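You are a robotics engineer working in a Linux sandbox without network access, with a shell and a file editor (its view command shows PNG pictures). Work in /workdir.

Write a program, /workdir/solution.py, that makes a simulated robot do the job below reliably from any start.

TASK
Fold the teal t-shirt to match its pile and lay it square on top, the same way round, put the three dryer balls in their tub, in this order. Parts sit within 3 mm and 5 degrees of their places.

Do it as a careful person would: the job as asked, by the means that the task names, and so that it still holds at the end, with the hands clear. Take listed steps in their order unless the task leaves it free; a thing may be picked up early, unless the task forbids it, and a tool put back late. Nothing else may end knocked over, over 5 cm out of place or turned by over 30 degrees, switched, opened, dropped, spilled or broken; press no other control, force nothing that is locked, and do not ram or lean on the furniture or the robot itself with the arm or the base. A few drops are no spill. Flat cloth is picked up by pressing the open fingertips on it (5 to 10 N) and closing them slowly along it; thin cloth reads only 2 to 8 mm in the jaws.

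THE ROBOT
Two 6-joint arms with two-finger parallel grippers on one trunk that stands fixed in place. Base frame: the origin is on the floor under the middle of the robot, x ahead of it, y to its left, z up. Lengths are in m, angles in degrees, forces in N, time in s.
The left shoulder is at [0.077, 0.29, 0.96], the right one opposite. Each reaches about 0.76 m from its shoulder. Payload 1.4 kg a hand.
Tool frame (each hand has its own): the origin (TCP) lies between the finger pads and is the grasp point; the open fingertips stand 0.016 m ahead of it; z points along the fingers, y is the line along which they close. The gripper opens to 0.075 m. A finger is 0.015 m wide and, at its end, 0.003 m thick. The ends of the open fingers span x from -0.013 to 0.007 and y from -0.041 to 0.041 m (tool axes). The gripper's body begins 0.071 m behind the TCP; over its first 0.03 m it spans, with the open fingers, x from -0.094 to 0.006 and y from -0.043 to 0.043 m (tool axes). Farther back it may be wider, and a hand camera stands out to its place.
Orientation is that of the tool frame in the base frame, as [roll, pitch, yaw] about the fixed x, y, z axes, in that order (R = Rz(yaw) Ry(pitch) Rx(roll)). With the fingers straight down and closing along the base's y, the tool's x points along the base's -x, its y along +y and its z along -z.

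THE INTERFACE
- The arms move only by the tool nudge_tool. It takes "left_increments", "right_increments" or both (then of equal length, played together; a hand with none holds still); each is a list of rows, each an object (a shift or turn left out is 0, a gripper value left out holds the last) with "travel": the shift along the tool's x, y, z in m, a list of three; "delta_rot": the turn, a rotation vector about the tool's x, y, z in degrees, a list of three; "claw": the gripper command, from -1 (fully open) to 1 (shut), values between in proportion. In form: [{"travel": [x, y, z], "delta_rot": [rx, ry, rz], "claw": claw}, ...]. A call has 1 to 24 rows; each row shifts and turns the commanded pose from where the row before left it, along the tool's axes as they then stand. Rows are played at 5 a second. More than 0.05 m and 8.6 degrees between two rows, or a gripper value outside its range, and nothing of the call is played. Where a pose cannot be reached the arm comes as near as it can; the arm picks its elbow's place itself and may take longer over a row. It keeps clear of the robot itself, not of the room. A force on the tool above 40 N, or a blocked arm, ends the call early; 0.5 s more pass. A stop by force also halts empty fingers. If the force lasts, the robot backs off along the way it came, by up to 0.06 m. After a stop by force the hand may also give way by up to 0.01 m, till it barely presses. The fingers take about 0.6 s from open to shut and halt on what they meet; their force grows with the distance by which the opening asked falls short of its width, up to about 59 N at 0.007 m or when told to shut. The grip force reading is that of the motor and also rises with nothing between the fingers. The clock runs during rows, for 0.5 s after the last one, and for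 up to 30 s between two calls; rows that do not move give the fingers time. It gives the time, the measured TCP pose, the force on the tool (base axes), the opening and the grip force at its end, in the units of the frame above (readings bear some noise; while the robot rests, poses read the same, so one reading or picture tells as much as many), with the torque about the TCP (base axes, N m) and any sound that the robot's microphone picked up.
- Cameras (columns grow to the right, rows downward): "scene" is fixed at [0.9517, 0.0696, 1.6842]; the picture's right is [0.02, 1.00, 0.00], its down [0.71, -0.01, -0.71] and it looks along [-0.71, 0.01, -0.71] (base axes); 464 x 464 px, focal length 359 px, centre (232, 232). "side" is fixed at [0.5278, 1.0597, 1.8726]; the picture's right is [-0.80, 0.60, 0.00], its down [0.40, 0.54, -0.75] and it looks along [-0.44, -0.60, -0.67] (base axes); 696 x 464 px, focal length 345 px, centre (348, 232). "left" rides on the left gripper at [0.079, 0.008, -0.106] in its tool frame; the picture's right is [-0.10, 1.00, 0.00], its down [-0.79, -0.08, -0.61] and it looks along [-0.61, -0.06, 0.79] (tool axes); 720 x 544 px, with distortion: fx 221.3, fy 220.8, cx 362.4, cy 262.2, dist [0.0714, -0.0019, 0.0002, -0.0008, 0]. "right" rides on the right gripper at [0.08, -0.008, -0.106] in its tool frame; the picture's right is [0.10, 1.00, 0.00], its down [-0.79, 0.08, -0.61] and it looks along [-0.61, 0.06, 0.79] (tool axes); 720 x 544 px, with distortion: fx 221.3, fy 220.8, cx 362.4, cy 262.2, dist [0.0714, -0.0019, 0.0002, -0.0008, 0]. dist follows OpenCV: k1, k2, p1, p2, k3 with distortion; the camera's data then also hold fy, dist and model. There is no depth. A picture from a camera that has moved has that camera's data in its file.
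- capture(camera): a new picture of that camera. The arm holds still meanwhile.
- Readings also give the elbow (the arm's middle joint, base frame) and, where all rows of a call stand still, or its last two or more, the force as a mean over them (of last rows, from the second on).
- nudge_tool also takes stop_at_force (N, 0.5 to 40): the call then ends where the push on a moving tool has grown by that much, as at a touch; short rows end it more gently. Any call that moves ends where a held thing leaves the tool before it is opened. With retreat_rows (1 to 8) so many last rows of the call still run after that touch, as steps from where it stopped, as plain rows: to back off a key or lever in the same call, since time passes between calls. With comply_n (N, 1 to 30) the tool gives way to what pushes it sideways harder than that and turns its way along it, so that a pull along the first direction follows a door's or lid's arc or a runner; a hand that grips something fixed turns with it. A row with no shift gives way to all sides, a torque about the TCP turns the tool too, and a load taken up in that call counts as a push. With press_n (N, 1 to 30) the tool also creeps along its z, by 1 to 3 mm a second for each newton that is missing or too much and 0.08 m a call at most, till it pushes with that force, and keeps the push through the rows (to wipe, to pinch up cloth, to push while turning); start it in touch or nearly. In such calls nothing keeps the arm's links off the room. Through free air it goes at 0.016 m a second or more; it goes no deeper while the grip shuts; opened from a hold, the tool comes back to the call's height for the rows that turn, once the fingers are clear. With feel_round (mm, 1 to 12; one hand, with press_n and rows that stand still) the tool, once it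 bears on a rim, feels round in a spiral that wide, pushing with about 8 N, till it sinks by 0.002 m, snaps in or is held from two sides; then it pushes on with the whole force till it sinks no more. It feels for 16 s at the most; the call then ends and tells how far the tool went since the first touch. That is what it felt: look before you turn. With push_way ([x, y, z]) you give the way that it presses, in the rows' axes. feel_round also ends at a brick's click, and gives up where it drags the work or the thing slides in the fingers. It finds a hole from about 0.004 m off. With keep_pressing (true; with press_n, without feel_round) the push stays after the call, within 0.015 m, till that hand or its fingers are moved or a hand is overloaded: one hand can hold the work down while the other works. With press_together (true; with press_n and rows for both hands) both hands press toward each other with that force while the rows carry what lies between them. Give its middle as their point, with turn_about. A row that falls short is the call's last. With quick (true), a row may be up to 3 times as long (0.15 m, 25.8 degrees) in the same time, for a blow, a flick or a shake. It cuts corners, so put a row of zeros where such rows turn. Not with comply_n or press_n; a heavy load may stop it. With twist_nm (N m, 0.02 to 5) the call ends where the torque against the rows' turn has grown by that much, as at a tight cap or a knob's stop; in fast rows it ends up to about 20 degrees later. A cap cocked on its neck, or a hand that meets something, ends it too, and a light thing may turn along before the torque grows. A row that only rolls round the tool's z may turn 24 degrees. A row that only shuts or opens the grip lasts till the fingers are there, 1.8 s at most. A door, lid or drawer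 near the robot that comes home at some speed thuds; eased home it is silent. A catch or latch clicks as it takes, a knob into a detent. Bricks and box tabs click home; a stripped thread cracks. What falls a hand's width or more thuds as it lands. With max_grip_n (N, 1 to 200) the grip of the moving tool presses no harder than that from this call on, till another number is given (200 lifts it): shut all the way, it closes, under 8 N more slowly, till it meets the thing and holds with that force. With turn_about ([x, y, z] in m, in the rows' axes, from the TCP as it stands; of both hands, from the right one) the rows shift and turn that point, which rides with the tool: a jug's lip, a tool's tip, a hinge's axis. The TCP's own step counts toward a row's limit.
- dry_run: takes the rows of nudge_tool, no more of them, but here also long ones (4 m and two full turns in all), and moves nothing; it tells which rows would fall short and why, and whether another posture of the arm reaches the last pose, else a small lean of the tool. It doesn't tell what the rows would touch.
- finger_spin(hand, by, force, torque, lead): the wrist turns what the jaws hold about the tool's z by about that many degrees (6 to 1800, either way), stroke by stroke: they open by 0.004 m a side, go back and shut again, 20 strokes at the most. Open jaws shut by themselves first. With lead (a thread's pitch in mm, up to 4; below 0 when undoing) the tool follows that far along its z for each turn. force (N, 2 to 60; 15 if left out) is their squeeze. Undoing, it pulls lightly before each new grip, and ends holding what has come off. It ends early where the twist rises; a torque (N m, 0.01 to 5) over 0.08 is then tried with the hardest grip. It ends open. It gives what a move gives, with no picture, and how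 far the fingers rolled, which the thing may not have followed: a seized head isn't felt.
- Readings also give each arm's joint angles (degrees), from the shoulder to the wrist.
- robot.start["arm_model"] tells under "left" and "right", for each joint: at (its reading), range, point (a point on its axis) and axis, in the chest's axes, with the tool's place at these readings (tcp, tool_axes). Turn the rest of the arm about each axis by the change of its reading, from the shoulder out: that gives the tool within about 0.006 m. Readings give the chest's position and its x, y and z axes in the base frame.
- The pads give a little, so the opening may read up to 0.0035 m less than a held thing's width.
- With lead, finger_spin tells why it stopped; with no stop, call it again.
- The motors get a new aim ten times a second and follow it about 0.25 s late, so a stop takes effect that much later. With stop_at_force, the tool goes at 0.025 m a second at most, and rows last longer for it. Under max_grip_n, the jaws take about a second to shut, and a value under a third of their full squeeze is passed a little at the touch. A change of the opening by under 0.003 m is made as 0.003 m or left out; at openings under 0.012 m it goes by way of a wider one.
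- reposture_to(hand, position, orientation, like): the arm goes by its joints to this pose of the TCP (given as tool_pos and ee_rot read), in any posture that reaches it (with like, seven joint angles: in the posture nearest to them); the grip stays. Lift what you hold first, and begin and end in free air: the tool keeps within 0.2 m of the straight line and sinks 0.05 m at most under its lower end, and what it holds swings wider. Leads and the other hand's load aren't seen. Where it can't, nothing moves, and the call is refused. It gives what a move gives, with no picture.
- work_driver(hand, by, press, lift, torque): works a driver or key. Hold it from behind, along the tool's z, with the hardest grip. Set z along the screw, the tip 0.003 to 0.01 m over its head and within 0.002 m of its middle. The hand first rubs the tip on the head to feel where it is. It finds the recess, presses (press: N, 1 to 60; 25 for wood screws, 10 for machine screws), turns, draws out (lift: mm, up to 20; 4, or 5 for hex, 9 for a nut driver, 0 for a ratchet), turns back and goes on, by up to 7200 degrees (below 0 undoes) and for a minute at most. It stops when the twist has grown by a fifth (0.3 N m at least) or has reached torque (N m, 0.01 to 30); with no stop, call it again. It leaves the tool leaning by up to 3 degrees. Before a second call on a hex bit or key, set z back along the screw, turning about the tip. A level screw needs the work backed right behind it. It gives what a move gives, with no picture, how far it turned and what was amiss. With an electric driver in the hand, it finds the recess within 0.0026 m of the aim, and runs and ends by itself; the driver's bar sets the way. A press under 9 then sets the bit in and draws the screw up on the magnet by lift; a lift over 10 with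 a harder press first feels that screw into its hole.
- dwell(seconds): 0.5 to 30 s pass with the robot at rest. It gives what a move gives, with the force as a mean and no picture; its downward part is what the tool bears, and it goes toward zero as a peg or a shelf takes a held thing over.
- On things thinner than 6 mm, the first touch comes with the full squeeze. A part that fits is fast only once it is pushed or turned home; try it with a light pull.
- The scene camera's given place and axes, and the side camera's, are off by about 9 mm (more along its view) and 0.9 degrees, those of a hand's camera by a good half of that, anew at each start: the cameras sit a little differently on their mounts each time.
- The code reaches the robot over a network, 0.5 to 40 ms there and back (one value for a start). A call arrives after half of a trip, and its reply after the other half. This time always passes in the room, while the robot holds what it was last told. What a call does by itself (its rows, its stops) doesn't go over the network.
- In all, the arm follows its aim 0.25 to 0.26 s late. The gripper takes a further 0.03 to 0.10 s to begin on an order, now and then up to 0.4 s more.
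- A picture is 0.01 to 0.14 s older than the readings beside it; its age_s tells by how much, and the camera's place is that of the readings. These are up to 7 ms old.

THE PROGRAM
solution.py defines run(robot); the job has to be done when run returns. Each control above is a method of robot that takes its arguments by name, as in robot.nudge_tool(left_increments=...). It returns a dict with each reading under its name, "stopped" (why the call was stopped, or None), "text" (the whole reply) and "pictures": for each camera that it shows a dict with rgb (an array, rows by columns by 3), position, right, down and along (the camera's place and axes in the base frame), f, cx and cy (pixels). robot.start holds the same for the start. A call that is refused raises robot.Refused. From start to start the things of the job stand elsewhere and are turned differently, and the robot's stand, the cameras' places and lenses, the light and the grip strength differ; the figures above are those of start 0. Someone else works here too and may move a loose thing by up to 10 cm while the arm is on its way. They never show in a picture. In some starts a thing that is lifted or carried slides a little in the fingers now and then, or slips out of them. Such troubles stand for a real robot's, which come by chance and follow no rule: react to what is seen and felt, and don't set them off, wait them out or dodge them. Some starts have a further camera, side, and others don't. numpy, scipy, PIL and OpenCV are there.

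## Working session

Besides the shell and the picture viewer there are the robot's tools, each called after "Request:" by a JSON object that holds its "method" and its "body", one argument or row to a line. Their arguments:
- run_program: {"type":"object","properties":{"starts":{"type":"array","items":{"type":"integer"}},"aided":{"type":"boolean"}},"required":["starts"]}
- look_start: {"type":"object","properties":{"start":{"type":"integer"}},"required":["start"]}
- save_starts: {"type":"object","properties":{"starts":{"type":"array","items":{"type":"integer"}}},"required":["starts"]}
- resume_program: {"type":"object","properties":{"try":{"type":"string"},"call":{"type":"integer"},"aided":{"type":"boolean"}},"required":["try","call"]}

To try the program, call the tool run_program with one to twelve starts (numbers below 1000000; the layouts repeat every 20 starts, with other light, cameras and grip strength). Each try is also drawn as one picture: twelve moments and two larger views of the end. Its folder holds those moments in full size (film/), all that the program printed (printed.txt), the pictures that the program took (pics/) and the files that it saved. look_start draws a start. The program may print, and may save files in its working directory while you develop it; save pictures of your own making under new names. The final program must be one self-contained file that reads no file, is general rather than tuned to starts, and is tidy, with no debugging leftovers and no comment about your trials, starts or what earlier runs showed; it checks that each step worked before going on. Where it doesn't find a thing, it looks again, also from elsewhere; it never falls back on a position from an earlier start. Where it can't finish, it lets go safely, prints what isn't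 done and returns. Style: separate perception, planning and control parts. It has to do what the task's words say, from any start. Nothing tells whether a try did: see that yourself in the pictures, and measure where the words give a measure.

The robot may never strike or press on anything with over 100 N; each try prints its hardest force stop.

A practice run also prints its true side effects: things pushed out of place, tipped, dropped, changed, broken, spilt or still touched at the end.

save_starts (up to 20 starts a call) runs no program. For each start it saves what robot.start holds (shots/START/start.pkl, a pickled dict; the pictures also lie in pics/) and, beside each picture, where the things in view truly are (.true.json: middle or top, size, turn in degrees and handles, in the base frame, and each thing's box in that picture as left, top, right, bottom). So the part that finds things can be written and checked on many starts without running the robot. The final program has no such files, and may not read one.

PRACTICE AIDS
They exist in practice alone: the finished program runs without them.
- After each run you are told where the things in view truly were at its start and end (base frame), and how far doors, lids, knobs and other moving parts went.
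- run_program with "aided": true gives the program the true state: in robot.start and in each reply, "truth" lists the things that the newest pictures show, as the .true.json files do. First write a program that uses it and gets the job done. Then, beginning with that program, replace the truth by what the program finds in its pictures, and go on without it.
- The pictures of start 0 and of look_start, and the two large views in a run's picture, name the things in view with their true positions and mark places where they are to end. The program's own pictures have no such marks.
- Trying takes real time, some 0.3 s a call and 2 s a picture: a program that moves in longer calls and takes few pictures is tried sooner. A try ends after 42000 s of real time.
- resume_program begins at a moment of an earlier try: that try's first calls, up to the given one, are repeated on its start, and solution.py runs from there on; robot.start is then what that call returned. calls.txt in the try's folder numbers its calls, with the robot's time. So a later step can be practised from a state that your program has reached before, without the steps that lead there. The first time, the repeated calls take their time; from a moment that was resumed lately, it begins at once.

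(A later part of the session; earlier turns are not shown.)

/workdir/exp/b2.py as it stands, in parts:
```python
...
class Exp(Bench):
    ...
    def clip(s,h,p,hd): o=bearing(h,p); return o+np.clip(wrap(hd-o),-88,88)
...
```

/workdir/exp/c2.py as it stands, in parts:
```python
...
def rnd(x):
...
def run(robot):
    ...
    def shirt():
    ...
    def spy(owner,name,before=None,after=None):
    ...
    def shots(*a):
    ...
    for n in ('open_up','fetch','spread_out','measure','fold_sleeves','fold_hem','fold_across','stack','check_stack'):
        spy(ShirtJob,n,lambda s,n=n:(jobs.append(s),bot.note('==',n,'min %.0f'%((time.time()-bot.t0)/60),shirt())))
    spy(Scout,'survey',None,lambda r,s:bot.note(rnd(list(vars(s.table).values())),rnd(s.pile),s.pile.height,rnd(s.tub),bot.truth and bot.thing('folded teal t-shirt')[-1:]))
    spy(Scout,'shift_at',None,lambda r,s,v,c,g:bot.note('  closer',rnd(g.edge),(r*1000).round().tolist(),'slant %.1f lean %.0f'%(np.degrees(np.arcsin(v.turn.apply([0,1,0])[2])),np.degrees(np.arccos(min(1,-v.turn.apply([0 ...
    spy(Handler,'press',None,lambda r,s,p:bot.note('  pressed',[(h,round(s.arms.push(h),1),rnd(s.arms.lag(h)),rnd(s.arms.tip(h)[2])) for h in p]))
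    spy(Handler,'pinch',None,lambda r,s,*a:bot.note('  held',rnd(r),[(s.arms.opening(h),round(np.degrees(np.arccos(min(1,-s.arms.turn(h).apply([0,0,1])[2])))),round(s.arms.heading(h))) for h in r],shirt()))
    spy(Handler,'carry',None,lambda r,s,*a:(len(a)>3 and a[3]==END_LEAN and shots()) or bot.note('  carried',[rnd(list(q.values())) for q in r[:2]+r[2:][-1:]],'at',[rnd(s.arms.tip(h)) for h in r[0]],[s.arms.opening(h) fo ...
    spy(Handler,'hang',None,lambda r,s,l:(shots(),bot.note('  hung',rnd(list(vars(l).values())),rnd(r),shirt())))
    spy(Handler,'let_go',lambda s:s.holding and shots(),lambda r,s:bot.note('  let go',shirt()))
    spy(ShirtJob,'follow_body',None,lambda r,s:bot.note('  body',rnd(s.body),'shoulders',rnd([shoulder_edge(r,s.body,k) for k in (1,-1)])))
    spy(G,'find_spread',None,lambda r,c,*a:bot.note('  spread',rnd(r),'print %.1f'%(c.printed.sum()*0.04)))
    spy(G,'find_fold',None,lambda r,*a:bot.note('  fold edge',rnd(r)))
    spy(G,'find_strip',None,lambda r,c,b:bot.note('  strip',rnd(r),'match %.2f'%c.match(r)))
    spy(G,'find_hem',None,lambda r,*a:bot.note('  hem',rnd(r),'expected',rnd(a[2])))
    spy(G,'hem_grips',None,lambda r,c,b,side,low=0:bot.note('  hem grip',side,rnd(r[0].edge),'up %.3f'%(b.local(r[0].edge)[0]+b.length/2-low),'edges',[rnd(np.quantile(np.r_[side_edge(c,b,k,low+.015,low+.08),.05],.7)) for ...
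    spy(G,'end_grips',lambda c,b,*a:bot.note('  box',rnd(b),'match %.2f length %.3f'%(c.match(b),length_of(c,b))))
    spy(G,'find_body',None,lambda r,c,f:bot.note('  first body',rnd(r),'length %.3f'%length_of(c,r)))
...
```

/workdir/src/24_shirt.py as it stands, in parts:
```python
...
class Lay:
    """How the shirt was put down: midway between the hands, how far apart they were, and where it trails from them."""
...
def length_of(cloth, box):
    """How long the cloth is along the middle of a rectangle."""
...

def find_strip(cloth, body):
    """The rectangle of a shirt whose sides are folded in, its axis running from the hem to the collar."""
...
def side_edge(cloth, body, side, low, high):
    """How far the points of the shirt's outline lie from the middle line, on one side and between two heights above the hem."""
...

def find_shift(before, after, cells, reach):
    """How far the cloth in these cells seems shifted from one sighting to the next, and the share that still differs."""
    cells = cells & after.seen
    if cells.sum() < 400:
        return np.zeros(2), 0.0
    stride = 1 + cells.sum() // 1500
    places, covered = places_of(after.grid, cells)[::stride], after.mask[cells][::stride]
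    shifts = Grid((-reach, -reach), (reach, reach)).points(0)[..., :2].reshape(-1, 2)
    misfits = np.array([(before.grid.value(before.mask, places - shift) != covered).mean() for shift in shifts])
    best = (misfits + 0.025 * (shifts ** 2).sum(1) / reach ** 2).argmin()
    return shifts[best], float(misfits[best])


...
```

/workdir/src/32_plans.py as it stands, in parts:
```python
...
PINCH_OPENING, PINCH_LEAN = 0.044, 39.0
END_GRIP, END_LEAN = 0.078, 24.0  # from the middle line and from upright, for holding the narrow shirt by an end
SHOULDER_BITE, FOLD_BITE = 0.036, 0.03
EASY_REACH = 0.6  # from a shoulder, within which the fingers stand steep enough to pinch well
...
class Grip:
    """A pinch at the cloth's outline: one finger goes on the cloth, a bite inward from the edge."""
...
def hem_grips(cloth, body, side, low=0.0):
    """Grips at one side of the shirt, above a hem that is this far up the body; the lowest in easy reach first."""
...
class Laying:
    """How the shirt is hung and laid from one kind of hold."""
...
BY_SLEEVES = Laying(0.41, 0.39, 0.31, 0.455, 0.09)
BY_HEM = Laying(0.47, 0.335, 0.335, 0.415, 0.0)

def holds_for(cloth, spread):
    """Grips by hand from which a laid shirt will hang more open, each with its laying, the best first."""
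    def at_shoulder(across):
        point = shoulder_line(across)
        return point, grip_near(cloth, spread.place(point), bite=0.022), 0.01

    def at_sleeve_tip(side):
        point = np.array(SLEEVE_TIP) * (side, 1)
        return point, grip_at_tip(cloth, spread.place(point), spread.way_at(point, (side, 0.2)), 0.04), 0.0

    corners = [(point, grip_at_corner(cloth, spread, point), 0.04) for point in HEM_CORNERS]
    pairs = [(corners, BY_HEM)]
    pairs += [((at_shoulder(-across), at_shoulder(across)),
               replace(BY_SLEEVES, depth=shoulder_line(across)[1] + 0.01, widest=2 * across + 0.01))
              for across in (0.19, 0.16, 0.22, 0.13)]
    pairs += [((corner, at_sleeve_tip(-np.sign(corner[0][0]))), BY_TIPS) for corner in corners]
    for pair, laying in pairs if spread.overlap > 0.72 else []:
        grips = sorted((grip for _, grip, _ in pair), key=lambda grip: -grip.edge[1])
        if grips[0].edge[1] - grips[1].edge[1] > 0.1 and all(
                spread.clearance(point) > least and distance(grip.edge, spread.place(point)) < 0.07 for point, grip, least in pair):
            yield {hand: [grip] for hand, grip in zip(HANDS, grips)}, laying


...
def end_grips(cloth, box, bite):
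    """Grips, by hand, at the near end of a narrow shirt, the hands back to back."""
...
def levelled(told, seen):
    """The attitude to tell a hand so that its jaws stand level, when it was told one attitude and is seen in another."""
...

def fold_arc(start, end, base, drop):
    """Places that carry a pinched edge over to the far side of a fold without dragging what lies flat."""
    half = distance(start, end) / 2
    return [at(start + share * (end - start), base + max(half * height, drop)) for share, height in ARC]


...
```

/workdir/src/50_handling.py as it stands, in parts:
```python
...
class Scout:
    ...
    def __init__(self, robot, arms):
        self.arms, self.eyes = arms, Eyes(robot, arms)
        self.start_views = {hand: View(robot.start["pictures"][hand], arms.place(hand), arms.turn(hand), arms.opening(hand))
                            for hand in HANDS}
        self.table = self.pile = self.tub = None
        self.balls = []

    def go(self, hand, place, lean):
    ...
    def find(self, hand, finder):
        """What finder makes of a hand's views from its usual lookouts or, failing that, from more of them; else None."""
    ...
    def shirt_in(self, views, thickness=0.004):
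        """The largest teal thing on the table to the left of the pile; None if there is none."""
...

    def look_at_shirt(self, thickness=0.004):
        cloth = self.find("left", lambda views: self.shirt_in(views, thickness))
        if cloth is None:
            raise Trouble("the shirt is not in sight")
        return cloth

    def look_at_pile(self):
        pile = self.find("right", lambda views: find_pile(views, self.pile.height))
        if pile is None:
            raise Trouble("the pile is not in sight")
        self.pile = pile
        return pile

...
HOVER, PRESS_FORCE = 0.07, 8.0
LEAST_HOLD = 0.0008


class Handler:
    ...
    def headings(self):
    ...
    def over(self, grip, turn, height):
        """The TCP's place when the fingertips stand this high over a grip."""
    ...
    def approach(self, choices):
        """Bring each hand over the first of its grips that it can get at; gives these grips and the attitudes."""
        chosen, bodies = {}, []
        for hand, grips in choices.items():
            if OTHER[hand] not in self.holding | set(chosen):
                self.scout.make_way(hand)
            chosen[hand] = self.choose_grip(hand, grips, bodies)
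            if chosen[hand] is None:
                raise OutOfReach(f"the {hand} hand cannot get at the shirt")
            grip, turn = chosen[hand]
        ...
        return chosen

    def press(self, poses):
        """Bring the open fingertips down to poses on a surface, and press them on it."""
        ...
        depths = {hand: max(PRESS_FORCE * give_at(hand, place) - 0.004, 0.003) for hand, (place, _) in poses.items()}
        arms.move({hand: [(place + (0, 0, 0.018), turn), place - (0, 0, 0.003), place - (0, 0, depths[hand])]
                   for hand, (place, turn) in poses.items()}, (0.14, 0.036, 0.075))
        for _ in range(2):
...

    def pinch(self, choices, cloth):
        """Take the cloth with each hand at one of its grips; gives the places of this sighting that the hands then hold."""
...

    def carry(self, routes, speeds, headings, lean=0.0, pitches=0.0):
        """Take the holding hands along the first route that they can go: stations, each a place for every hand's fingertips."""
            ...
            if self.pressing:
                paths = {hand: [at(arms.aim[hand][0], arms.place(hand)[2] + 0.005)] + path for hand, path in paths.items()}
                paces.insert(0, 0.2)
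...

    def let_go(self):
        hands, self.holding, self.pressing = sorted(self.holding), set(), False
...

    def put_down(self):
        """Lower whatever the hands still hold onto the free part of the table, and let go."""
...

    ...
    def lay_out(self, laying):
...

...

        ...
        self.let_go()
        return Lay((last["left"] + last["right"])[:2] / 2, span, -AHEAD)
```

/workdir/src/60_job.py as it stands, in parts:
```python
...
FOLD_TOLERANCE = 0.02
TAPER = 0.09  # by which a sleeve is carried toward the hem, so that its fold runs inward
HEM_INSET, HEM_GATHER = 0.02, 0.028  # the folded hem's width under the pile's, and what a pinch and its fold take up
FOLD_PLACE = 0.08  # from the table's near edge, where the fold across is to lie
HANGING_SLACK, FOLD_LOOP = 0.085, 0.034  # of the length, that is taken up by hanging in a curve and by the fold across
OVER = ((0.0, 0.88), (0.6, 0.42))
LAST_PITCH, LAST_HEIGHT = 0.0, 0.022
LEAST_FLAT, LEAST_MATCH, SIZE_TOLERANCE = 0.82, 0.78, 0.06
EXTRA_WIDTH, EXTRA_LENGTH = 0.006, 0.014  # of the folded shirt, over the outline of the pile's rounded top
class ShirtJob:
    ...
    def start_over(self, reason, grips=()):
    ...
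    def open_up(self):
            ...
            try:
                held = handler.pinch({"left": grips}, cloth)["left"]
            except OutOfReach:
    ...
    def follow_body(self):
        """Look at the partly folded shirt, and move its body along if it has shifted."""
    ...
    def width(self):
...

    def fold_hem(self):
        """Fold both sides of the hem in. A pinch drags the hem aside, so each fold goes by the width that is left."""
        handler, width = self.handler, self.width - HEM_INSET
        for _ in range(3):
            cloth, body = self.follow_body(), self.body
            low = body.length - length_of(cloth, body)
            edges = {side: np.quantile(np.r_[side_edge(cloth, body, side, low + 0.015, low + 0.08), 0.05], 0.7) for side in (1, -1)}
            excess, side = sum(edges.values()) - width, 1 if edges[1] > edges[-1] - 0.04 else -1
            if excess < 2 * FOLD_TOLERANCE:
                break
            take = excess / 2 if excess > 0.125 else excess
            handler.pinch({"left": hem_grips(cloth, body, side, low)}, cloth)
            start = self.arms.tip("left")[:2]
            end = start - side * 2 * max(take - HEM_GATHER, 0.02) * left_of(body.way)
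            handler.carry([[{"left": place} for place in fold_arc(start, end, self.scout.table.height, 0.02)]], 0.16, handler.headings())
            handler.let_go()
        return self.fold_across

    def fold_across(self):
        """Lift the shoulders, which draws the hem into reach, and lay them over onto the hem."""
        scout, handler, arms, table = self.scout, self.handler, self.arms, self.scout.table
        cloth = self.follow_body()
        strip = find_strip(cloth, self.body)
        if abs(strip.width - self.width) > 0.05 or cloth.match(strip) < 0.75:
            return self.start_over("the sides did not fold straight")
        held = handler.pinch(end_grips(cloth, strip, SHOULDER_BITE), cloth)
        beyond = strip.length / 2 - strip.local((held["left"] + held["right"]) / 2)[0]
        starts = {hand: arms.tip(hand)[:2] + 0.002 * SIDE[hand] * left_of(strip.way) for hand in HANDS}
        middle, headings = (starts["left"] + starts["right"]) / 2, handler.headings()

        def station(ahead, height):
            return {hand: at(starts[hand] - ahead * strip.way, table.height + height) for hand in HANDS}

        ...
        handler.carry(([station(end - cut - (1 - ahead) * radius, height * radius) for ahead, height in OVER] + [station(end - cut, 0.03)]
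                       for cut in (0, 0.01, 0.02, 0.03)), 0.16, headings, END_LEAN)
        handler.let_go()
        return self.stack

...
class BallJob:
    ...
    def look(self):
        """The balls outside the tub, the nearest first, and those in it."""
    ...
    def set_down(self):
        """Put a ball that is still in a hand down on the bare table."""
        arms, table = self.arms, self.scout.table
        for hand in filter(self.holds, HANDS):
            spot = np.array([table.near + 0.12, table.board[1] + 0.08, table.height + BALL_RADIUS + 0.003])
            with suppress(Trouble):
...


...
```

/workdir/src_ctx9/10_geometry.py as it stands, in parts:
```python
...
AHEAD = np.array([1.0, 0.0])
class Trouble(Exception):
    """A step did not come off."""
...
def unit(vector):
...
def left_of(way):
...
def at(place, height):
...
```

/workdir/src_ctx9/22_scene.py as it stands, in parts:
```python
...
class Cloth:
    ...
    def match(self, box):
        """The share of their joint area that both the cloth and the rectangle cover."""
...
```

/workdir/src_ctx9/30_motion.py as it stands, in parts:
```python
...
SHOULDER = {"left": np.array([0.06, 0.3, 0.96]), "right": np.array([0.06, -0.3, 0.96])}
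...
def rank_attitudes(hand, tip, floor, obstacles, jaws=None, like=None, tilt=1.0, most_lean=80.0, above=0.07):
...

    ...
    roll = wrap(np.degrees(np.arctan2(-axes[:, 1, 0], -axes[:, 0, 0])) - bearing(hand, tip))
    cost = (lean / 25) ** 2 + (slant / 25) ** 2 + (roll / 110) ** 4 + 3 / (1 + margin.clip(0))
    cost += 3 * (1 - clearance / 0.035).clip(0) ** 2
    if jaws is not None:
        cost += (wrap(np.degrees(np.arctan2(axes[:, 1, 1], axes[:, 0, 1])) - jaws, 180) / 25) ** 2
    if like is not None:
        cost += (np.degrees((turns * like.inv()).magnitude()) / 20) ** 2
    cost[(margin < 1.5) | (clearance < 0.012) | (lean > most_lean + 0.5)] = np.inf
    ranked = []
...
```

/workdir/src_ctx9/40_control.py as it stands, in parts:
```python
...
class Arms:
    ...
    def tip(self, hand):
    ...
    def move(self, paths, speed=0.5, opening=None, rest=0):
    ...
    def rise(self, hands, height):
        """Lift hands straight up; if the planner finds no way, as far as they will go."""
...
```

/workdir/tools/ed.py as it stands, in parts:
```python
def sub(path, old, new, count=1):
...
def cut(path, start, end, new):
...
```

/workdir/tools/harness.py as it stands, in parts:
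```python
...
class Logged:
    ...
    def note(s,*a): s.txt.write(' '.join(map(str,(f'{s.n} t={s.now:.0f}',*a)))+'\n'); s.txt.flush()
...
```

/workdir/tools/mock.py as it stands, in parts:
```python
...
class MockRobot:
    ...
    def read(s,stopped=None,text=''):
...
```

```bash
cd /workdir; cat src/20_camera.py tools/harness.py tools/ed.py tools/build.py tools/steps.sh; ls; ls runs 2>/dev/null | head -30
```

```text
# ======================================================================================
# Perception: the hand cameras and the view from above
# ======================================================================================

WOOD_RED, WOOD_BLUE = 0.19, -0.33


class View:
    """A hand camera's picture, and the camera's pose."""

    def __init__(self, picture, tcp, turn, opening):
        self.rgb = balanced(np.asarray(picture["rgb"]))
        self.lens = np.array([[picture["f"], 0, picture["cx"]], [0, picture.get("fy", picture["f"]), picture["cy"]], [0, 0, 1]])
        self.dist = np.array(picture.get("dist", np.zeros(5)), float)
        self.axes = np.array([picture["right"], picture["down"], picture["along"]], float)
        self.position = np.array(picture["position"], float)
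        self.tcp, self.turn, self.opening = tcp, turn, opening

    def pixels(self, points):
        local = (np.asarray(points, float) - self.position) @ self.axes.T
        flat = local[..., :2] / np.maximum(local[..., 2:], 1e-3)
        square = np.minimum((flat ** 2).sum(-1, keepdims=True), 9.0)
        return flat * (1 + self.dist[0] * square + self.dist[1] * square ** 2) * self.lens.diagonal()[:2] + self.lens[:2, 2]

    def rays(self, pixels):
        flat = cv2.undistortPointsIter(np.asarray(pixels, float).reshape(-1, 1, 2), self.lens, self.dist, None, None,
                                       (cv2.TERM_CRITERIA_COUNT, 25, 0)).reshape(-1, 2)
        rays = np.column_stack([flat, np.ones(len(flat))]) @ self.axes
        return rays / np.linalg.norm(rays, axis=1, keepdims=True)

    def fingertips(self, shift=0.0):
        tips = np.array([[0.005, side * (self.opening / 2 + 0.0015), 0.014] for side in (-1, 1)])
        return self.pixels(self.tcp + self.turn.apply(tips - shift))

    def hand_mask(self):
        """The part of the picture that the camera's own hand covers."""
        mask = np.zeros(self.rgb.shape[:2], np.uint8)
        width = 80 + 1000 * self.opening
        for tip, side in zip(self.fingertips(), (-1, 1)):
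            finger = np.array([(-7, -5), (7, -7), (width, 115), (width, 320), (-24, 320), (-22, 110)]) * (side, 1)
            cv2.fillPoly(mask, [np.round(tip + finger).astype(np.int32)], 1)
        mask[340:, 225:535] = 1
        return mask > 0

    def sample(self, points):
        """Colours at a grid of points, and which of them this view really shows."""
        pixels = (self.pixels(points) - 0.5).astype(np.float32)
        return (cv2.remap(self.rgb, pixels, None, cv2.INTER_LINEAR, borderMode=cv2.BORDER_REPLICATE),
                cv2.remap((~self.hand_mask()).astype(np.uint8), pixels, None, cv2.INTER_NEAREST) > 0)

    def correct(self, mount_error, tilt):
        """Shift the camera on its mount, and turn the whole hand about its fingers."""
        self.position = self.tcp + tilt.apply(self.position + self.turn.apply(mount_error) - self.tcp)
        self.axes, self.turn = tilt.apply(self.axes), tilt * self.turn


def find_mount_error(views):
    """How far the camera sits off its given place on the hand, from where the open fingertips show."""
    view = views[0]
    brightest = np.max([v.rgb.max(-1) for v in views], axis=0).astype(float)
    found = []
    for column, row in view.fingertips().astype(int):
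        window = brightest[row - 22:row + 23, column - 22:column + 23]
        finger = np.argwhere(window < (window.min() + np.median(window[:6])) / 2)
        top = finger[:, 0].min()
        found.append([column - 21.5 + finger[finger[:, 0] <= top + 1, 1].mean(), row - 22 + top])

    def misfit(shift):
        return np.r_[(view.fingertips(shift) - found).ravel(), shift / 0.004]

    shift = least_squares(misfit, np.zeros(3), x_scale=0.001).x
    return shift if np.linalg.norm(shift) < 0.016 else np.zeros(3)


def find_tilt(view, guess, doubt):
    """The turn that makes the straight edges in the picture upright, or level and square to the robot."""
    segments = cv2.createLineSegmentDetector().detect(cv2.cvtColor(view.rgb, cv2.COLOR_RGB2GRAY))[0]
    if segments is None:
        return guess
    segments = segments.reshape(-1, 2, 2) + 0.5
    lengths = np.linalg.norm(segments[:, 0] - segments[:, 1], axis=1)
    columns, rows = np.clip(segments.mean(1), 0, np.array(view.rgb.shape[1::-1]) - 1).astype(int).T
    keep = (lengths > 14) & ~view.hand_mask()[rows, columns]
    if keep.sum() < 10:
        return guess
    segments, lengths = segments[keep], lengths[keep]
    normals = np.cross(view.rays(segments[:, 0]), view.rays(segments[:, 1]))
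    normals /= np.linalg.norm(normals, axis=1, keepdims=True)
    offsets = np.stack(np.meshgrid(*[np.radians(np.linspace(-doubt, doubt, 13))] * 3), -1).reshape(-1, 3)
    trials = Rotation.from_rotvec(offsets) * guess
    misses = np.abs(trials.as_matrix() @ normals.T).min(1)
    tilt = trials[(np.exp(-0.5 * (misses / 0.02) ** 2) @ lengths).argmax()]
    noise = 0.004 + 0.18 / lengths
    stiffness = (3 / np.radians(doubt)) ** 2
    for width in (3, 2, 1.5, 1, 1, 1, 1):
        turned = tilt.apply(normals)
        along = np.eye(3)[np.abs(turned).argmin(1)]
        miss, slope = (turned * along).sum(1), np.cross(turned, along)
        weighted = slope.T / noise ** 2 / (1 + (miss / (width * noise)) ** 2) ** 2
        pull = weighted @ miss + stiffness * (tilt * guess.inv()).as_rotvec()
        tilt = Rotation.from_rotvec(-np.linalg.solve(weighted @ slope + stiffness * np.eye(3), pull)) * tilt
    return tilt


def chroma(rgb):
    """How much redder, and how much bluer, than green each pixel is, as logarithms."""
    logs = np.log(rgb.astype(np.float32) + 8)
    return logs[..., 0] - logs[..., 1], logs[..., 2] - logs[..., 1]


def balanced(rgb):
    """The picture with its red and blue scaled so that the wooden top has the same tint under any colour cast."""
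    few = rgb[::4, ::4]
    red, blue = chroma(few)
    wood = (red > 0) & (red < 0.4) & (blue < -0.18) & (blue > -0.6) & (few[..., 1] > 90) & (few[..., 0] < 248)
    if wood.mean() < 0.02:
        return np.ascontiguousarray(rgb)
    gains = np.exp([WOOD_RED - np.median(red[wood]), 0, WOOD_BLUE - np.median(blue[wood])])
    return np.clip(rgb * gains, 0, 255).astype(np.uint8)


def is_teal(rgb):
    red, blue = chroma(rgb)
    return (red < -0.17) & (blue > -0.35) & (blue < 0.12) & (rgb[..., 1] > 30)


def is_wood(rgb):
    red, blue = chroma(rgb)
    return (red > -0.1) & (red < 0.4) & (blue < WOOD_BLUE + 0.1) & (blue > -0.6) & (rgb[..., 1] > 70)


def is_purple(rgb):
    red, blue = chroma(rgb)
    return (blue > 0.22) & (red > 0.05)


def is_white(rgb):
    red, blue = chroma(rgb)
    return (np.abs(red) < 0.17) & (np.abs(blue) < 0.16) & (rgb[..., 1] > 110)


class Grid:
    """Square cells over a level area; arrays on it have x along their rows' index and y along their columns'."""

    def __init__(self, low, high, step=0.002):
        self.low, self.step = np.array(low, float), step
        self.shape = tuple(np.round((np.array(high) - self.low) / step).astype(int) + 1)

    def points(self, height):
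        places = self.place(np.moveaxis(np.indices(self.shape), 0, -1))
        return np.dstack([places, np.full(self.shape, height)])

    def place(self, cells):
        return self.low + np.asarray(cells) * self.step

    def cell(self, places):
        return np.round((np.asarray(places)[..., :2] - self.low) / self.step).astype(int)

    def value(self, array, places):
        cells = np.clip(self.cell(places), 0, np.array(self.shape) - 1)
        return array[cells[..., 0], cells[..., 1]]

    def disc(self, radius):
        return cv2.getStructuringElement(cv2.MORPH_ELLIPSE, (2 * round(radius / self.step) + 1,) * 2)

    def paint(self, corners):
        mask = np.zeros(self.shape, np.uint8)
        cv2.fillPoly(mask, [np.round((np.asarray(corners) - self.low)[:, ::-1] / self.step * 8).astype(np.int32)], 1, shift=3)
        return mask > 0


class Eyes:
    """Takes pictures with the hand cameras and puts their poses right, since the wrists' readings are degrees off."""

    def __init__(self, robot, arms):
        self.robot, self.arms = robot, arms
        self.mount_error = {hand: np.zeros(3) for hand in HANDS}
        self.usual_tilt = {}

    def shoot(self, hand):
        self.arms.settle()
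        picture = self.robot.capture(camera=hand)["pictures"][hand]
        return View(picture, self.arms.place(hand), self.arms.turn(hand), self.arms.opening(hand))

    def calibrate(self, hand, views):
        self.mount_error[hand] = find_mount_error(views)
        tilts = []
        for view in views:
            tilt = find_tilt(view, Rotation.identity(), 8.0)
            tilts.append(self.arm_swing(hand, view).inv().apply(tilt.as_rotvec()))
            view.correct(self.mount_error[hand], tilt)
        self.usual_tilt[hand] = np.median(tilts, axis=0)

    def look(self, hand):
        view = self.shoot(hand)
        guess = Rotation.from_rotvec(self.arm_swing(hand, view).apply(self.usual_tilt[hand]))
        view.correct(self.mount_error[hand], find_tilt(view, guess, 4.0))
        return view

    @staticmethod
    def arm_swing(hand, view):
        return Rotation.from_euler("z", bearing(hand, view.tcp + view.turn.apply(WRIST_IN_TOOL)), degrees=True)
import os, sys, time, pickle, traceback
class Late(BaseException): pass
class Logged:
    "records every call in log.pkl"
    def __init__(s,robot,minutes=None):
        s.robot=robot; s.start=robot.start; s.Refused=robot.Refused; s.n=0; s.t0=time.time(); s.minutes=minutes
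        s.truth=robot.start.get('truth'); s.now=robot.start.get('t',0); s.f=open('log.pkl','wb'); s.txt=open('notes.txt','w')
        tag=os.path.basename(os.getcwd()); s.number=int(tag.split('start')[1].split('_')[0]) if 'start' in tag else 0
        s.dump({'name':'start',**{a:b for a,b in robot.start.items() if a!='pictures'}})
    def dump(s,e): pickle.dump(e,s.f); s.f.flush()
    def note(s,*a): s.txt.write(' '.join(map(str,(f'{s.n} t={s.now:.0f}',*a)))+'\n'); s.txt.flush()
    def thing(s,name): return [t for t in s.truth if t['name']==name]
    def __getattr__(s,name):
        def call(**k):
            if s.minutes and time.time()-s.t0>60*s.minutes: s.minutes=None; raise Late()
            t=time.time(); r=getattr(s.robot,name)(**k); s.n+=1
            e={a:b for a,b in r.items() if a!='pictures'}; f=sys._getframe(1); st=[]
            while f and len(st)<8: st.append(f.f_code.co_name); f=f.f_back
            e.update(name=name,args=k,real=time.time()-t,n=s.n,stack=st[::-1])
            if name=='capture': e['cam']={a:b for a,b in r['pictures'][k['camera']].items() if a!='rgb'}
            if r.get('truth'): s.truth=r['truth']
            s.now=r.get('t',s.now); s.dump(e); return r
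        return call
def sub(path, old, new, count=1):
    path='/workdir/'+path; t=open(path).read(); assert old in t, (path, old[:60]); open(path,'w').write(t.replace(old,new,count))
def cut(path, start, end, new):
    path='/workdir/'+path; t=open(path).read(); i=t.index(start); j=t.index(end,i) if end else len(t); open(path,'w').write(t[:i]+new+t[j:])
G,K,S,T,M,P,C,H,J=['src/'+n+'.py' for n in '10_geometry 20_camera 22_scene 24_shirt 30_motion 32_plans 40_control 50_handling 60_job'.split()]
"""build.py [exp file]: src/*.py (+ dev harness + experiment) -> solution.py"""
import sys,glob
t=''.join(open(f).read() for f in sorted(glob.glob('/workdir/src/*.py')))
if len(sys.argv)>1:
    t+='\n\n'+open('/workdir/tools/harness.py').read()
    for f in sys.argv[1:]: t+='\n\n'+open(f).read()
open('/workdir/solution.py','w').write(t); compile(t,'solution.py','exec'); print(len(t.split('\n')),'lines')
for d in runs/$1_*; do echo -n "${d##*start}: "; grep -E '==|PRINT' $d/notes.txt | sed -E 's/^[0-9]+ t=[0-9]+ //; s/ \(\[\[.*//; s/== //; s/ min /@/; s/\[\{.*//; s/PRINT //; s/starting over: the (shirt )?/SO:/; s/spread_out/sp/; s/open_up/OPEN/; s/fold_//; s/ None//' | tr '\n' ';' | cut -c1-${2:-520}; echo; done
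exp
pics
runs
shots
solution.py
src
src_ctx4
src_ctx5
src_ctx7
src_ctx9
start0
tools
view
002_start1
003_start0
005_start0
005_start1
005_start10
005_start13
005_start14
005_start15
005_start17
005_start2
005_start4
005_start5
005_start6
005_start8
006_start0
006_start1
006_start2
006_start3
006_start7
006_start9
007_start11
007_start14
008_start0
008_start1
008_start10
008_start11
008_start2
008_start3
008_start4
008_start5
```

```bash
cd /workdir; for n in 47 49 12; do echo "--- $n"; awk '/== fold_across/{f=1} f' runs/015_start$n/notes.txt | cut -c1-330 | head -24; done; cat tools/tops.py; cat /tmp/v2.py
```

```text
--- 47
265 t=228 == fold_across min 101 ([[718, 345, 754], [712, 186, 754], [415, 260, 755], [399, 206, 758], [255, 224, 742]], 0.773)
271 t=232   body Box([0.488, 0.255] hd -179.3 L 0.475 W 0.356) shoulders [0.115, 0.093]
271 t=232   strip Box([0.495, 0.257] hd -173.8 L 0.487 W 0.236) match 0.90
271 t=232   box Box([0.495, 0.257] hd -173.8 L 0.487 W 0.236) match 0.90 length 0.479
277 t=238   closer [0.26, 0.308] [-2.0, -0.0] slant 0.4 lean 13
278 t=238   closer [0.266, 0.152] [-7.0, -1.0] slant 4.5 lean 23
280 t=240   pressed [('left', 8.4, [0.007, 0.012, 0.008], 0.743), ('right', 14.3, [0.004, -0.002, 0.031], 0.748)]
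285 t=244   closer [0.266, 0.152] [-1.0, -0.0] slant -2.8 lean 23
286 t=246   pressed [('right', 15.1, [0.002, -0.004, 0.03], 0.746)]
287 t=247   held {'left': [0.282, 0.322], 'right': [0.283, 0.152]} [(0.0032, 14, -82), (0.0017, 24, -263)] ([[707, 349, 752], [705, 179, 755], [405, 262, 756], [389, 207, 757], [258, 234, 745]], 0.772)
291 t=250   carried [[[0.279, 0.323, 1.051], [0.281, 0.15, 1.051]]] at [[0.281, 0.33, 1.052], [0.283, 0.15, 1.042]] [0.0032, 0.0017] ([[507, 335, 753], [488, 171, 754], [303, 271, 923], [318, 220, 941], [262, 241, 1059]], 1.07)
294 t=251   hem -0.24 expected -0.231
298 t=255   carried [[[0.319, 0.328, 0.952], [0.321, 0.155, 0.952]], [[0.414, 0.338, 0.91], [0.416, 0.165, 0.91]], [[0.519, 0.349, 0.77], [0.521, 0.176, 0.77]]] at [[0.521, 0.362, 0.776], [0.521, 0.174, 0.769]] [0.0032, 0.0017] ([[507, 337, 751], [492, 171, 745], [453, 219, 749], [475, 315, 744], [511, 266, 785]], 0.799)
303 t=258   let go ([[507, 338, 749], [494, 172, 746], [452, 219, 749], [474, 315, 744], [564, 266, 742]], 0.784)
303 t=258 == stack min 124 ([[507, 338, 749], [494, 172, 746], [452, 219, 749], [474, 315, 744], [564, 266, 742]], 0.784)
313 t=266   pile Box([0.382, -0.387] hd 4.3 L 0.227 W 0.200)
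319 t=270   box Box([0.437, 0.268] hd 2.0 L 0.250 W 0.248) match 0.89 length 0.256
325 t=275   closer [0.318, 0.342] [0.0, 0.0] slant -0.2 lean 14
326 t=275   closer [0.314, 0.186] [-3.0, -0.0] slant 1.9 lean 23
328 t=278   pressed [('left', 10.6, [0.007, 0.012, 0.013], 0.745), ('right', 10.5, [0.014, 0.013, 0.04], 0.753)]
328 t=278 LATE
--- 49
242 t=200 == fold_across min 88 ([[675, 360, 762], [641, 340, 757], [328, 300, 755], [321, 300, 755], [218, 325, 742]], 0.782)
248 t=204   body Box([0.446, 0.298] hd 178.0 L 0.475 W 0.356) shoulders [0.078, 0.11]
248 t=204   strip Box([0.462, 0.316] hd -178.8 L 0.495 W 0.192) match 0.88
248 t=204   box Box([0.462, 0.316] hd -178.8 L 0.495 W 0.192) match 0.88 length 0.486
254 t=210   closer [0.224, 0.388] [-12.0, -0.0] slant 5.8 lean 14
255 t=210   closer [0.268, 0.234] [-8.0, -0.0] slant -4.4 lean 28
256 t=212   pressed [('left', 9.3, [0.001, 0.001, 0.007], 0.741), ('right', 9.6, [0.007, 0.021, 0.044], 0.753)]
257 t=218   held {'left': [0.288, 0.39], 'right': [0.287, 0.265]} [(0.0042, 12, -83), (0.0044, 36, -270)] ([[673, 359, 760], [637, 341, 756], [327, 307, 756], [320, 307, 756], [228, 325, 756]], 0.783)
261 t=220   carried [[[0.276, 0.392, 0.997], [0.279, 0.263, 0.997]]] at [[0.274, 0.393, 0.994], [0.279, 0.263, 0.992]] [0.0023, 0.0044] ([[523, 354, 756], [484, 341, 756], [300, 325, 938], [290, 330, 943], [233, 342, 972]], 1.025)
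264 t=221   hem -0.272 expected -0.248
268 t=224   carried [[[0.333, 0.393, 0.902], [0.336, 0.264, 0.902]], [[0.407, 0.394, 0.869], [0.411, 0.266, 0.869]], [[0.49, 0.396, 0.768], [0.493, 0.268, 0.768]]] at [[0.486, 0.397, 0.771], [0.49, 0.272, 0.777]] [0.0023, 0.0042] ([[525, 354, 751], [484, 346, 747], [442, 319, 751], [415, 326, 762], [439, 344, 793]], 0.801)
273 t=227   let go ([[526, 339, 751], [487, 328, 752], [439, 309, 751], [413, 319, 760], [435, 334, 795]], 0.806)
273 t=227 == stack min 109 ([[526, 339, 751], [487, 328, 752], [439, 309, 751], [413, 319, 760], [435, 334, 795]], 0.806)
283 t=234   pile Box([0.379, -0.386] hd 3.8 L 0.225 W 0.201)
289 t=238   box Box([0.431, 0.325] hd -7.0 L 0.194 W 0.208) match 0.89 length 0.203
295 t=244   closer [0.352, 0.414] [-6.0, 1.0] slant 5.4 lean 14
296 t=244   closer [0.328, 0.258] [-16.0, 2.0] slant -5.3 lean 33
298 t=246   pressed [('left', 9.6, [0.004, 0.002, 0.012], 0.738), ('right', 8.6, [0.013, 0.027, 0.052], 0.758)]
299 t=248   held {'left': [0.372, 0.415], 'right': [0.355, 0.293]} [(0.0057, 12, -90), (0.0082, 44, 76)] ([[526, 352, 751], [489, 341, 750], [442, 320, 752], [415, 330, 763], [436, 346, 796]], 0.808)
303 t=251   carried [[[0.462, 0.406, 0.892], [0.434, 0.281, 0.892]], [[0.424, 0.411, 1.04], [0.396, 0.286, 1.04]]] at [[0.421, 0.412, 1.034], [0.396, 0.286, 1.029]] [0.0055, 0.008] ([[434, 384, 844], [408, 379, 872], [410, 350, 902], [401, 339, 964], [481, 390, 872]], 1.09)
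305 t=256 LATE
--- 12
230 t=199 == fold_across min 91 ([[642, 284, 753], [660, 178, 754], [406, 262, 761], [316, 348, 755], [223, 257, 742]], 0.79)
236 t=203   body Box([0.436, 0.282] hd 178.7 L 0.475 W 0.356) shoulders [0.077, 0.101]
236 t=203   strip Box([0.456, 0.279] hd 174.3 L 0.453 W 0.201) match 0.87
236 t=203   box Box([0.456, 0.279] hd 174.3 L 0.453 W 0.201) match 0.87 length 0.438
242 t=209   closer [0.272, 0.376] [-4.0, 0.0] slant 2.8 lean 12
243 t=209   closer [0.228, 0.226] [-12.0, 1.0] slant 3.3 lean 25
244 t=211   pressed [('left', 8.5, [0.002, -0.001, 0.006], 0.742), ('right', 7.8, [0.01, 0.016, 0.038], 0.749)]
245 t=217   held {'left': [0.294, 0.373], 'right': [0.291, 0.247]} [(0.0044, 12, -90), (0.0051, 33, 82)] ([[641, 284, 754], [659, 177, 752], [404, 265, 759], [312, 352, 750], [242, 271, 747]], 0.781)
249 t=220   carried [[[0.29, 0.375, 1.022], [0.278, 0.246, 1.022]]] at [[0.29, 0.374, 1.021], [0.278, 0.245, 1.019]] [0.0044, 0.0046] ([[469, 296, 754], [489, 187, 753], [353, 237, 893], [304, 353, 1004], [250, 278, 993]], 1.053)
252 t=221   hem -0.209 expected -0.194
256 t=224   carried [[[0.33, 0.371, 0.919], [0.318, 0.242, 0.919]], [[0.41, 0.363, 0.883], [0.399, 0.234, 0.883]], [[0.5, 0.354, 0.769], [0.488, 0.225, 0.769]]] at [[0.497, 0.356, 0.772], [0.488, 0.228, 0.768]] [0.0044, 0.0046] ([[471, 296, 749], [489, 187, 753], [413, 240, 751], [488, 334, 766], [448, 255, 775]], 0.804)
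261 t=232   let go ([[470, 296, 752], [488, 188, 754], [411, 241, 751], [488, 338, 764], [459, 266, 783]], 0.797)
261 t=232 == stack min 124 ([[470, 296, 752], [488, 188, 754], [411, 241, 751], [488, 338, 764], [459, 266, 783]], 0.797)
271 t=239   pile Box([0.377, -0.379] hd 1.2 L 0.228 W 0.203)
277 t=243   box Box([0.423, 0.282] hd -10.0 L 0.209 W 0.222) match 0.89 length 0.218
283 t=249   closer [0.334, 0.376] [-1.0, 0.0] slant 2.8 lean 12
284 t=249   closer [0.314, 0.224] [-10.0, 2.0] slant 3.3 lean 28
285 t=251   pressed [('left', 10.0, [0.003, -0.0, 0.01], 0.743), ('right', 7.9, [0.009, 0.017, 0.039], 0.749)]
286 t=252   held {'left': [0.353, 0.372], 'right': [0.334, 0.248]} [(0.0055, 12, -90), (0.0057, 36, 74)] ([[470, 298, 753], [480, 185, 754], [408, 247, 751], [485, 341, 764], [457, 271, 787]], 0.807)
286 t=252 LATE
"tops.py out.png ncols scale [step,step] dir [dir..]: every changed look at the shirt, from above, truth marked"
import sys
exec(open('/workdir/tools/offline.py').read())
STEPS=('open_up','lay_flat','draw_up','measure','fold_sides','spread_out','fold_sleeves','fold_hem','fold_across','stack','check_stack','fetch')
def cached(d):
    c='/tmp/vc/'+d.strip('/').replace('/','_')+'.pkl'; os.makedirs('/tmp/vc',exist_ok=True)
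    if not os.path.exists(c): pickle.dump([vars(v) for v in views(d,2)],open(c,'wb'))
    V=[]
    for s in pickle.load(open(c,'rb')): v=View.__new__(View); vars(v).update(s); V.append(v)
    return V
def shirt_truth(v):
    t=[x for x in (v.truth or []) if x['name']=='teal t-shirt']; return np.array(t[0]['own_corners']+[t[0]['neck']]) if t else None
def looks(d,hand='left'):
    V=cached(d); out=[]; last=None
    W=[v for v in V if 'find' in v.stack and v.hand==hand]; i=0
    while i+1<len(W):
        a,b=W[i],W[i+1]
        if b.n-a.n>3: i+=1; continue
        i+=2; P=shirt_truth(b)
        if P is not None and last is not None and abs(P-last).max()<0.004: continue
        last=P; out.append((a,b,P))
    return out
def top(vs,P,g,h=0.744):
    im=show(from_above(vs,g,h)[0])
    if P is not None:
        for p,s in zip(P,'HHSSN'):
            r,c=np.array(g.shape)-1-g.cell(p); cv2.circle(im,(int(c),int(r)),2,(0,0,255),-1); cv2.putText(im,s,(int(c)+3,int(r)-3),0,0.4,(0,0,255),1)
    return im
if __name__=='__main__':
    g=Grid((0.14,-0.12),(0.74,0.62),0.002); ims=[]; L=[]; A=sys.argv[4:]; want=None
    if not os.path.isdir(A[0]): want=A.pop(0).split(',')
    for d in A:
        for a,b,P in looks(d)[1:]:
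            st=[s for s in a.stack if s in STEPS][-1:] or ['?']
            if want and st[0] not in want: continue
            ims.append(top([a,b],P,g)); L.append(f"{d.split('start')[1]} n{a.n} {st[0]}")
    mont(ims,int(sys.argv[2]),sys.argv[1],float(sys.argv[3]),L)
__name__='x'
exec(open('/workdir/tools/tops.py').read())
ims=[];L=[]
g=Grid((0.2,-0.58),(0.6,-0.18),0.001)
import glob
for d in sorted(glob.glob('runs/009_*'))+sorted(glob.glob('runs/010_*'))+sorted(glob.glob('runs/013_*')):
    V=cached(d)
    W=[v for v in V if 'check_stack' in v.stack and v.hand=='right']
    if len(W)<2: continue
    P=[v for v in V if 'look_at_pile' in v.stack]
    if not ims: ims+=[show(from_above(P[-2:],g,0.781)[0])]; L+=['pile']
    ims+= [show(from_above(W[:2],g,0.81)[0])]; L+=[d[5:]]
mont(ims,4,'view/b.png',0.9,L)
```

```bash
cd /workdir; cp -r src src_ctx10; cat > /tmp/e1.py <<'EOF'
exec(open('/workdir/tools/ed.py').read())
sub(M,'''    cost = (lean / 25) ** 2 + (slant / 25) ** 2 + (roll / 110) ** 4 + 3 / (1 + margin.clip(0))
    cost += 3 * (1 - clearance / 0.035).clip(0) ** 2
''','''    cost = (slant / 25) ** 2 + (roll / 110) ** 4 + 3 / (1 + margin.clip(0)) + 3 * (1 - clearance / 0.035).clip(0) ** 2
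    cost += (lean / 25) ** 2 if like is None else (np.degrees((turns * like.inv()).magnitude()) / 15) ** 2
''')
sub(M,'''    if like is not None:
        cost += (np.degrees((turns * like.inv()).magnitude()) / 20) ** 2
''','')
sub(P,'''def fold_arc(''','''def creep_at(hand, place):
    """About how the fingertips slide outward when a stretched arm presses at this place."""
    out = place[:2] - SHOULDER[hand][:2]
    return at(unit(out) * np.interp(np.linalg.norm(out), (0.45, 0.53, 0.58), (0.0, 0.007, 0.018)), 0.0)


def fold_arc(''')
sub(P,'SHOULDER_BITE, FOLD_BITE = 0.036, 0.03','SHOULDER_BITE, FOLD_BITE = 0.028, 0.03')
sub(P,'BY_HEM = Laying(0.47, 0.335, 0.335, 0.415, 0.0)','BY_HEM = Laying(0.47, 0.335, 0.335, 0.43, 0.0)')
sub(P,'spread.overlap > 0.72','spread.overlap > 0.68')
sub(H,'''        arms.move({hand: [(place + (0, 0, 0.018), turn), place - (0, 0, 0.003), place - (0, 0, depths[hand])]
                   for hand, (place, turn) in poses.items()}, (0.14, 0.036, 0.075))''','''        arms.move({hand: [(place + (0, 0, 0.018), turn), place - (0, 0, 0.003), place - (0, 0, depths[hand]) - creep_at(hand, place)]
                   for hand, (place, turn) in poses.items()}, (0.14, 0.036, 0.075))''')
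sub(H,'[at(arms.aim[hand][0], arms.place(hand)[2] + 0.005)] + path','[arms.place(hand) + (0, 0, 0.005)] + path')
sub(H,'''        chosen, bodies = {}, []
''','''        chosen, bodies, self.scout.shirt = {}, [], None
''')
sub(H,'''    def carry(self, routes''','''    def draw(self, place, way, length):
        """Press the left hand's open fingertips on the cloth at a place, and draw the cloth along the table."""
        arms = self.arms
        grip, turn = self.approach({"left": [Grip(place, left_of(way), bite=PINCH_OPENING / 2)]})["left"]
        self.press({"left": (self.over(grip, levelled(turn, self.scout.eyes.look("left").turn), 0), turn)})
        arms.move({"left": [arms.aim["left"][0] + at(length * way, 0)]}, 0.05)
        arms.move({"left": [arms.place("left") + (0, 0, height) for height in (0.02, 0.12)]}, (0.15, 0.4))

    def carry(self, routes''')
sub(H,'''        self.press({"left": (self.over(grip, levelled(turn, self.scout.eyes.look("left").turn), 0), turn)})
''','''        self.press({"left": (self.over(grip, turn, 0), turn)})
''')
cut(H,'    def let_go(self):','    def put_down','''    def let_go(self, sweep=None):
        """Open the holding hands and lift them clear, after a sweep that strokes the pinched edge flat if one is given."""
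        arms, hands, self.holding, self.pressing = self.arms, sorted(self.holding), set(), False
        if hands:
            with suppress(Trouble):
                arms.grip(hands, 0.03)
                if sweep is not None:
                    arms.move({hand: [arms.aim[hand][0] + at(sweep, 0)] for hand in hands}, 0.08)
                elif min(arms.turn(hand).apply([0, 0, -1])[2] for hand in hands) < np.cos(np.radians(20)):
                    arms.move({hand: [arms.aim[hand][0] + arms.turn(hand).apply([0, 0, -0.04])] for hand in hands}, 0.2)
            arms.rise(hands, 0.13)

''')
sub(H,'''        arms, table = self.arms, self.scout.table
        with suppress(Trouble):
            for hand in [hand''','''        arms, table, self.scout.shirt = self.arms, self.scout.table, None
        with suppress(Trouble):
            for hand in [hand''')
sub(H,'''        self.table = self.pile = self.tub = None
''','''        self.table = self.pile = self.tub = None
        self.shirt = None  # the latest sighting, as long as no hand has gone for the shirt
''')
cut(H,'    def look_at_shirt(','    def look_at_pile','''    def look_at_shirt(self, thickness=0.004):
        self.shirt = self.shirt or self.find("left", lambda views: self.shirt_in(views, thickness))
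        if self.shirt is None:
            raise Trouble("the shirt is not in sight")
        return self.shirt

''')
sub(H,'return Lay((last["left"] + last["right"])[:2] / 2, span, -AHEAD)','return Lay((last["left"] + last["right"])[:2] / 2 + LAY_OVERHANG * AHEAD, span, -AHEAD)')
sub(H,'LEAST_HOLD = 0.0008','LEAST_HOLD = 0.0008\nLAY_OVERHANG = 0.025  # by which the edge of a laid shirt comes to lie beyond the fingertips')
sub(J,'TAPER = 0.09','TAPER = 0.0')
sub(J,'''HEM_INSET, HEM_GATHER = 0.02, 0.028  # the folded hem's width under the pile's, and what a pinch and its fold take up
''','''HEM_STAY, LEAST_STROKE = 0.035, 0.1  # how far from the middle line a hem corner is put down; a shorter stroke springs back
EDGE_ROOM = 0.033  # that a pinch needs between the cloth and the table's edge
SWEEP = 0.035
''')
sub(J,'LEAST_FLAT, LEAST_MATCH, SIZE_TOLERANCE = 0.82,','LEAST_FLAT, LEAST_MATCH, SIZE_TOLERANCE = 0.87,')
sub(J,'OVER = ((0.0, 0.88), (0.6, 0.42))','OVER = ((0.05, 1.0), (0.5, 0.8), (0.85, 0.42))')
cut(J,'    def fold_hem(self):','    def fold_across','''    def fold_hem(self):
        """Fold both sides of the hem in, to less than the pile's width."""
        handler = self.handler
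        for _ in range(4):
            cloth, body = self.follow_body(), self.body
            low = body.length - length_of(cloth, body)
            edges = {side: hem_edge(cloth, body, side, low) for side in (1, -1)}
            side = next((side for side in edges if edges[side] > self.width / 2 + 0.012), None)
            if side is None:
                break
            handler.pinch({"left": hem_grips(cloth, body, side, low)}, cloth)
            start = self.arms.tip("left")[:2]
            end = start - side * max(edges[side] - HEM_STAY, LEAST_STROKE) * left_of(body.way)
            handler.carry([[{"left": place} for place in fold_arc(start, end, self.scout.table.height, 0.02)]], 0.16, handler.headings())
            handler.let_go()
        return self.draw_clear

    def draw_clear(self):
        """Draw the narrow shirt away from the table's edge, until there is room for a finger in front of the shoulders."""
        for _ in range(2):
            cloth = self.follow_body()
            strip = find_strip(cloth, self.body)
            if abs(strip.width - self.width) > 0.05 or cloth.match(strip) < 0.75:
                return self.start_over("the sides did not fold straight")
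            nearest = min(grip.edge[0] for grip, in end_grips(cloth, strip, SHOULDER_BITE).values())
            short = self.scout.table.near + EDGE_ROOM - nearest
            if short < 0.008:
                break
            self.handler.draw(strip.place(0.12 - strip.length / 2, 0), -strip.way, short + 0.015)
        return self.fold_across

''')
sub(J,'''        if abs(strip.width - self.width) > 0.05 or cloth.match(strip) < 0.75:
            return self.start_over("the sides did not fold straight")
        held = handler''','''        held = handler''')
sub(J,'''0.16, headings, END_LEAN)
        handler.let_go()
        return self.stack''','''0.16, headings, END_LEAN)
        handler.let_go(-SWEEP * strip.way if SWEEP else None)
        return self.stack''')
sub(T,'''def find_shift(''','''def hem_edge(cloth, body, side, low):
    """How far from the middle line the shirt ends beside a hem that is this far up the body."""
    return float(np.quantile(np.r_[side_edge(cloth, body, side, low + 0.015, low + 0.08), 0.05], 0.7))


def find_shift(''')
sub('exp/c2.py',"'fold_hem','fold_across'","'fold_hem','draw_clear','fold_across'")
sub('exp/c2.py',"spy(Handler,'let_go',lambda s:s.holding and shots(),lambda r,s:bot.note('  let go',shirt()))","spy(Handler,'let_go',lambda s,*a:s.holding and shots(),lambda r,s,*a:bot.note('  let go',shirt()))\n    spy(Handler,'draw',None,lambda r,s,*a:bot.note('  drawn',rnd(a),rnd(s.arms.tip('left')),shirt()))")
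sub('tools/tops.py',"'fold_hem','fold_across'","'fold_hem','draw_clear','fold_across'")
EOF
python /tmp/e1.py; python tools/build.py; cat /tmp/h2.py; ls /tmp/*.py /tmp/*.pkl
```

```text
1896 lines
__name__='x'
exec(open('/workdir/tools/tops.py').read())
import inspect,re
def load():
    for name,n,L,lay,c,sp,P,im,tb in pickle.load(open('/tmp/spreads.pkl','rb')):
        un=lambda k:np.unpackbits(c[k])[:WORK_AREA.shape[0]*WORK_AREA.shape[1]].reshape(WORK_AREA.shape).astype(bool)
        yield name,n,L,Cloth(WORK_AREA,un('mask'),un('printed'),un('seen'),c['h']),Spread(Lay(**lay),**sp),P,im.copy(),Table(**tb)
g=Grid((0.14,-0.12),(0.74,0.62),0.002)
def px(p): r,c=np.array(g.shape)-1-g.cell(p); return int(c),int(r)
def easy(h,grip,t):
    m=grip.middle(t); return bool(rank_attitudes(h,at(m,t.height),t.height,[],heading_of(grip.inward),None,most_lean=PINCH_LEAN))
def first(c,sp,t):
    for grips,l in holds_for(c,sp):
        if all(easy(h,grips[h][0],t) for h in HANDS): return grips,l
if len(sys.argv)>1:
  ims=[];T=[]
  for name,n,L,c,sp,P,im,t in load():
    if first(c,sp,t) or (sp.lies_open() and wearers_right(c)*left_of(sp.outline().way)[1]<0): continue
    ov=sp.overlap; sp.overlap=max(ov,0.73); f=first(c,sp,t)
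    cv2.polylines(im,[np.array([px(p) for p in sp.place(np.vstack([np.linspace(a,b,8) for a,b in zip(PATTERN,np.roll(PATTERN,-1,0))]))])],True,(255,255,255),1)
    if f:
        for h in HANDS: cv2.circle(im,px(f[0][h][0].edge),6,(0,255,255),2)
    ims.append(im); T.append(f'{name} {n} {ov:.2f}')
  print(len(ims)); mont(ims,8,'view/a.png',0.63,T)
/tmp/cal.pkl
/tmp/e.py
/tmp/e1.py
/tmp/e2.py
/tmp/h1.py
/tmp/h2.py
/tmp/h3.py
/tmp/m1.py
/tmp/p1.py
/tmp/p2.py
/tmp/q.py
/tmp/r.py
/tmp/s1.py
/tmp/sol_010.py
/tmp/spreads.pkl
/tmp/t.py
/tmp/t1.py
/tmp/t2.py
/tmp/t3.py
/tmp/t4.py
/tmp/t5.py
/tmp/t6.py
/tmp/t7.py
/tmp/t8.py
/tmp/v1.py
/tmp/v2.py
/tmp/v3.py
```

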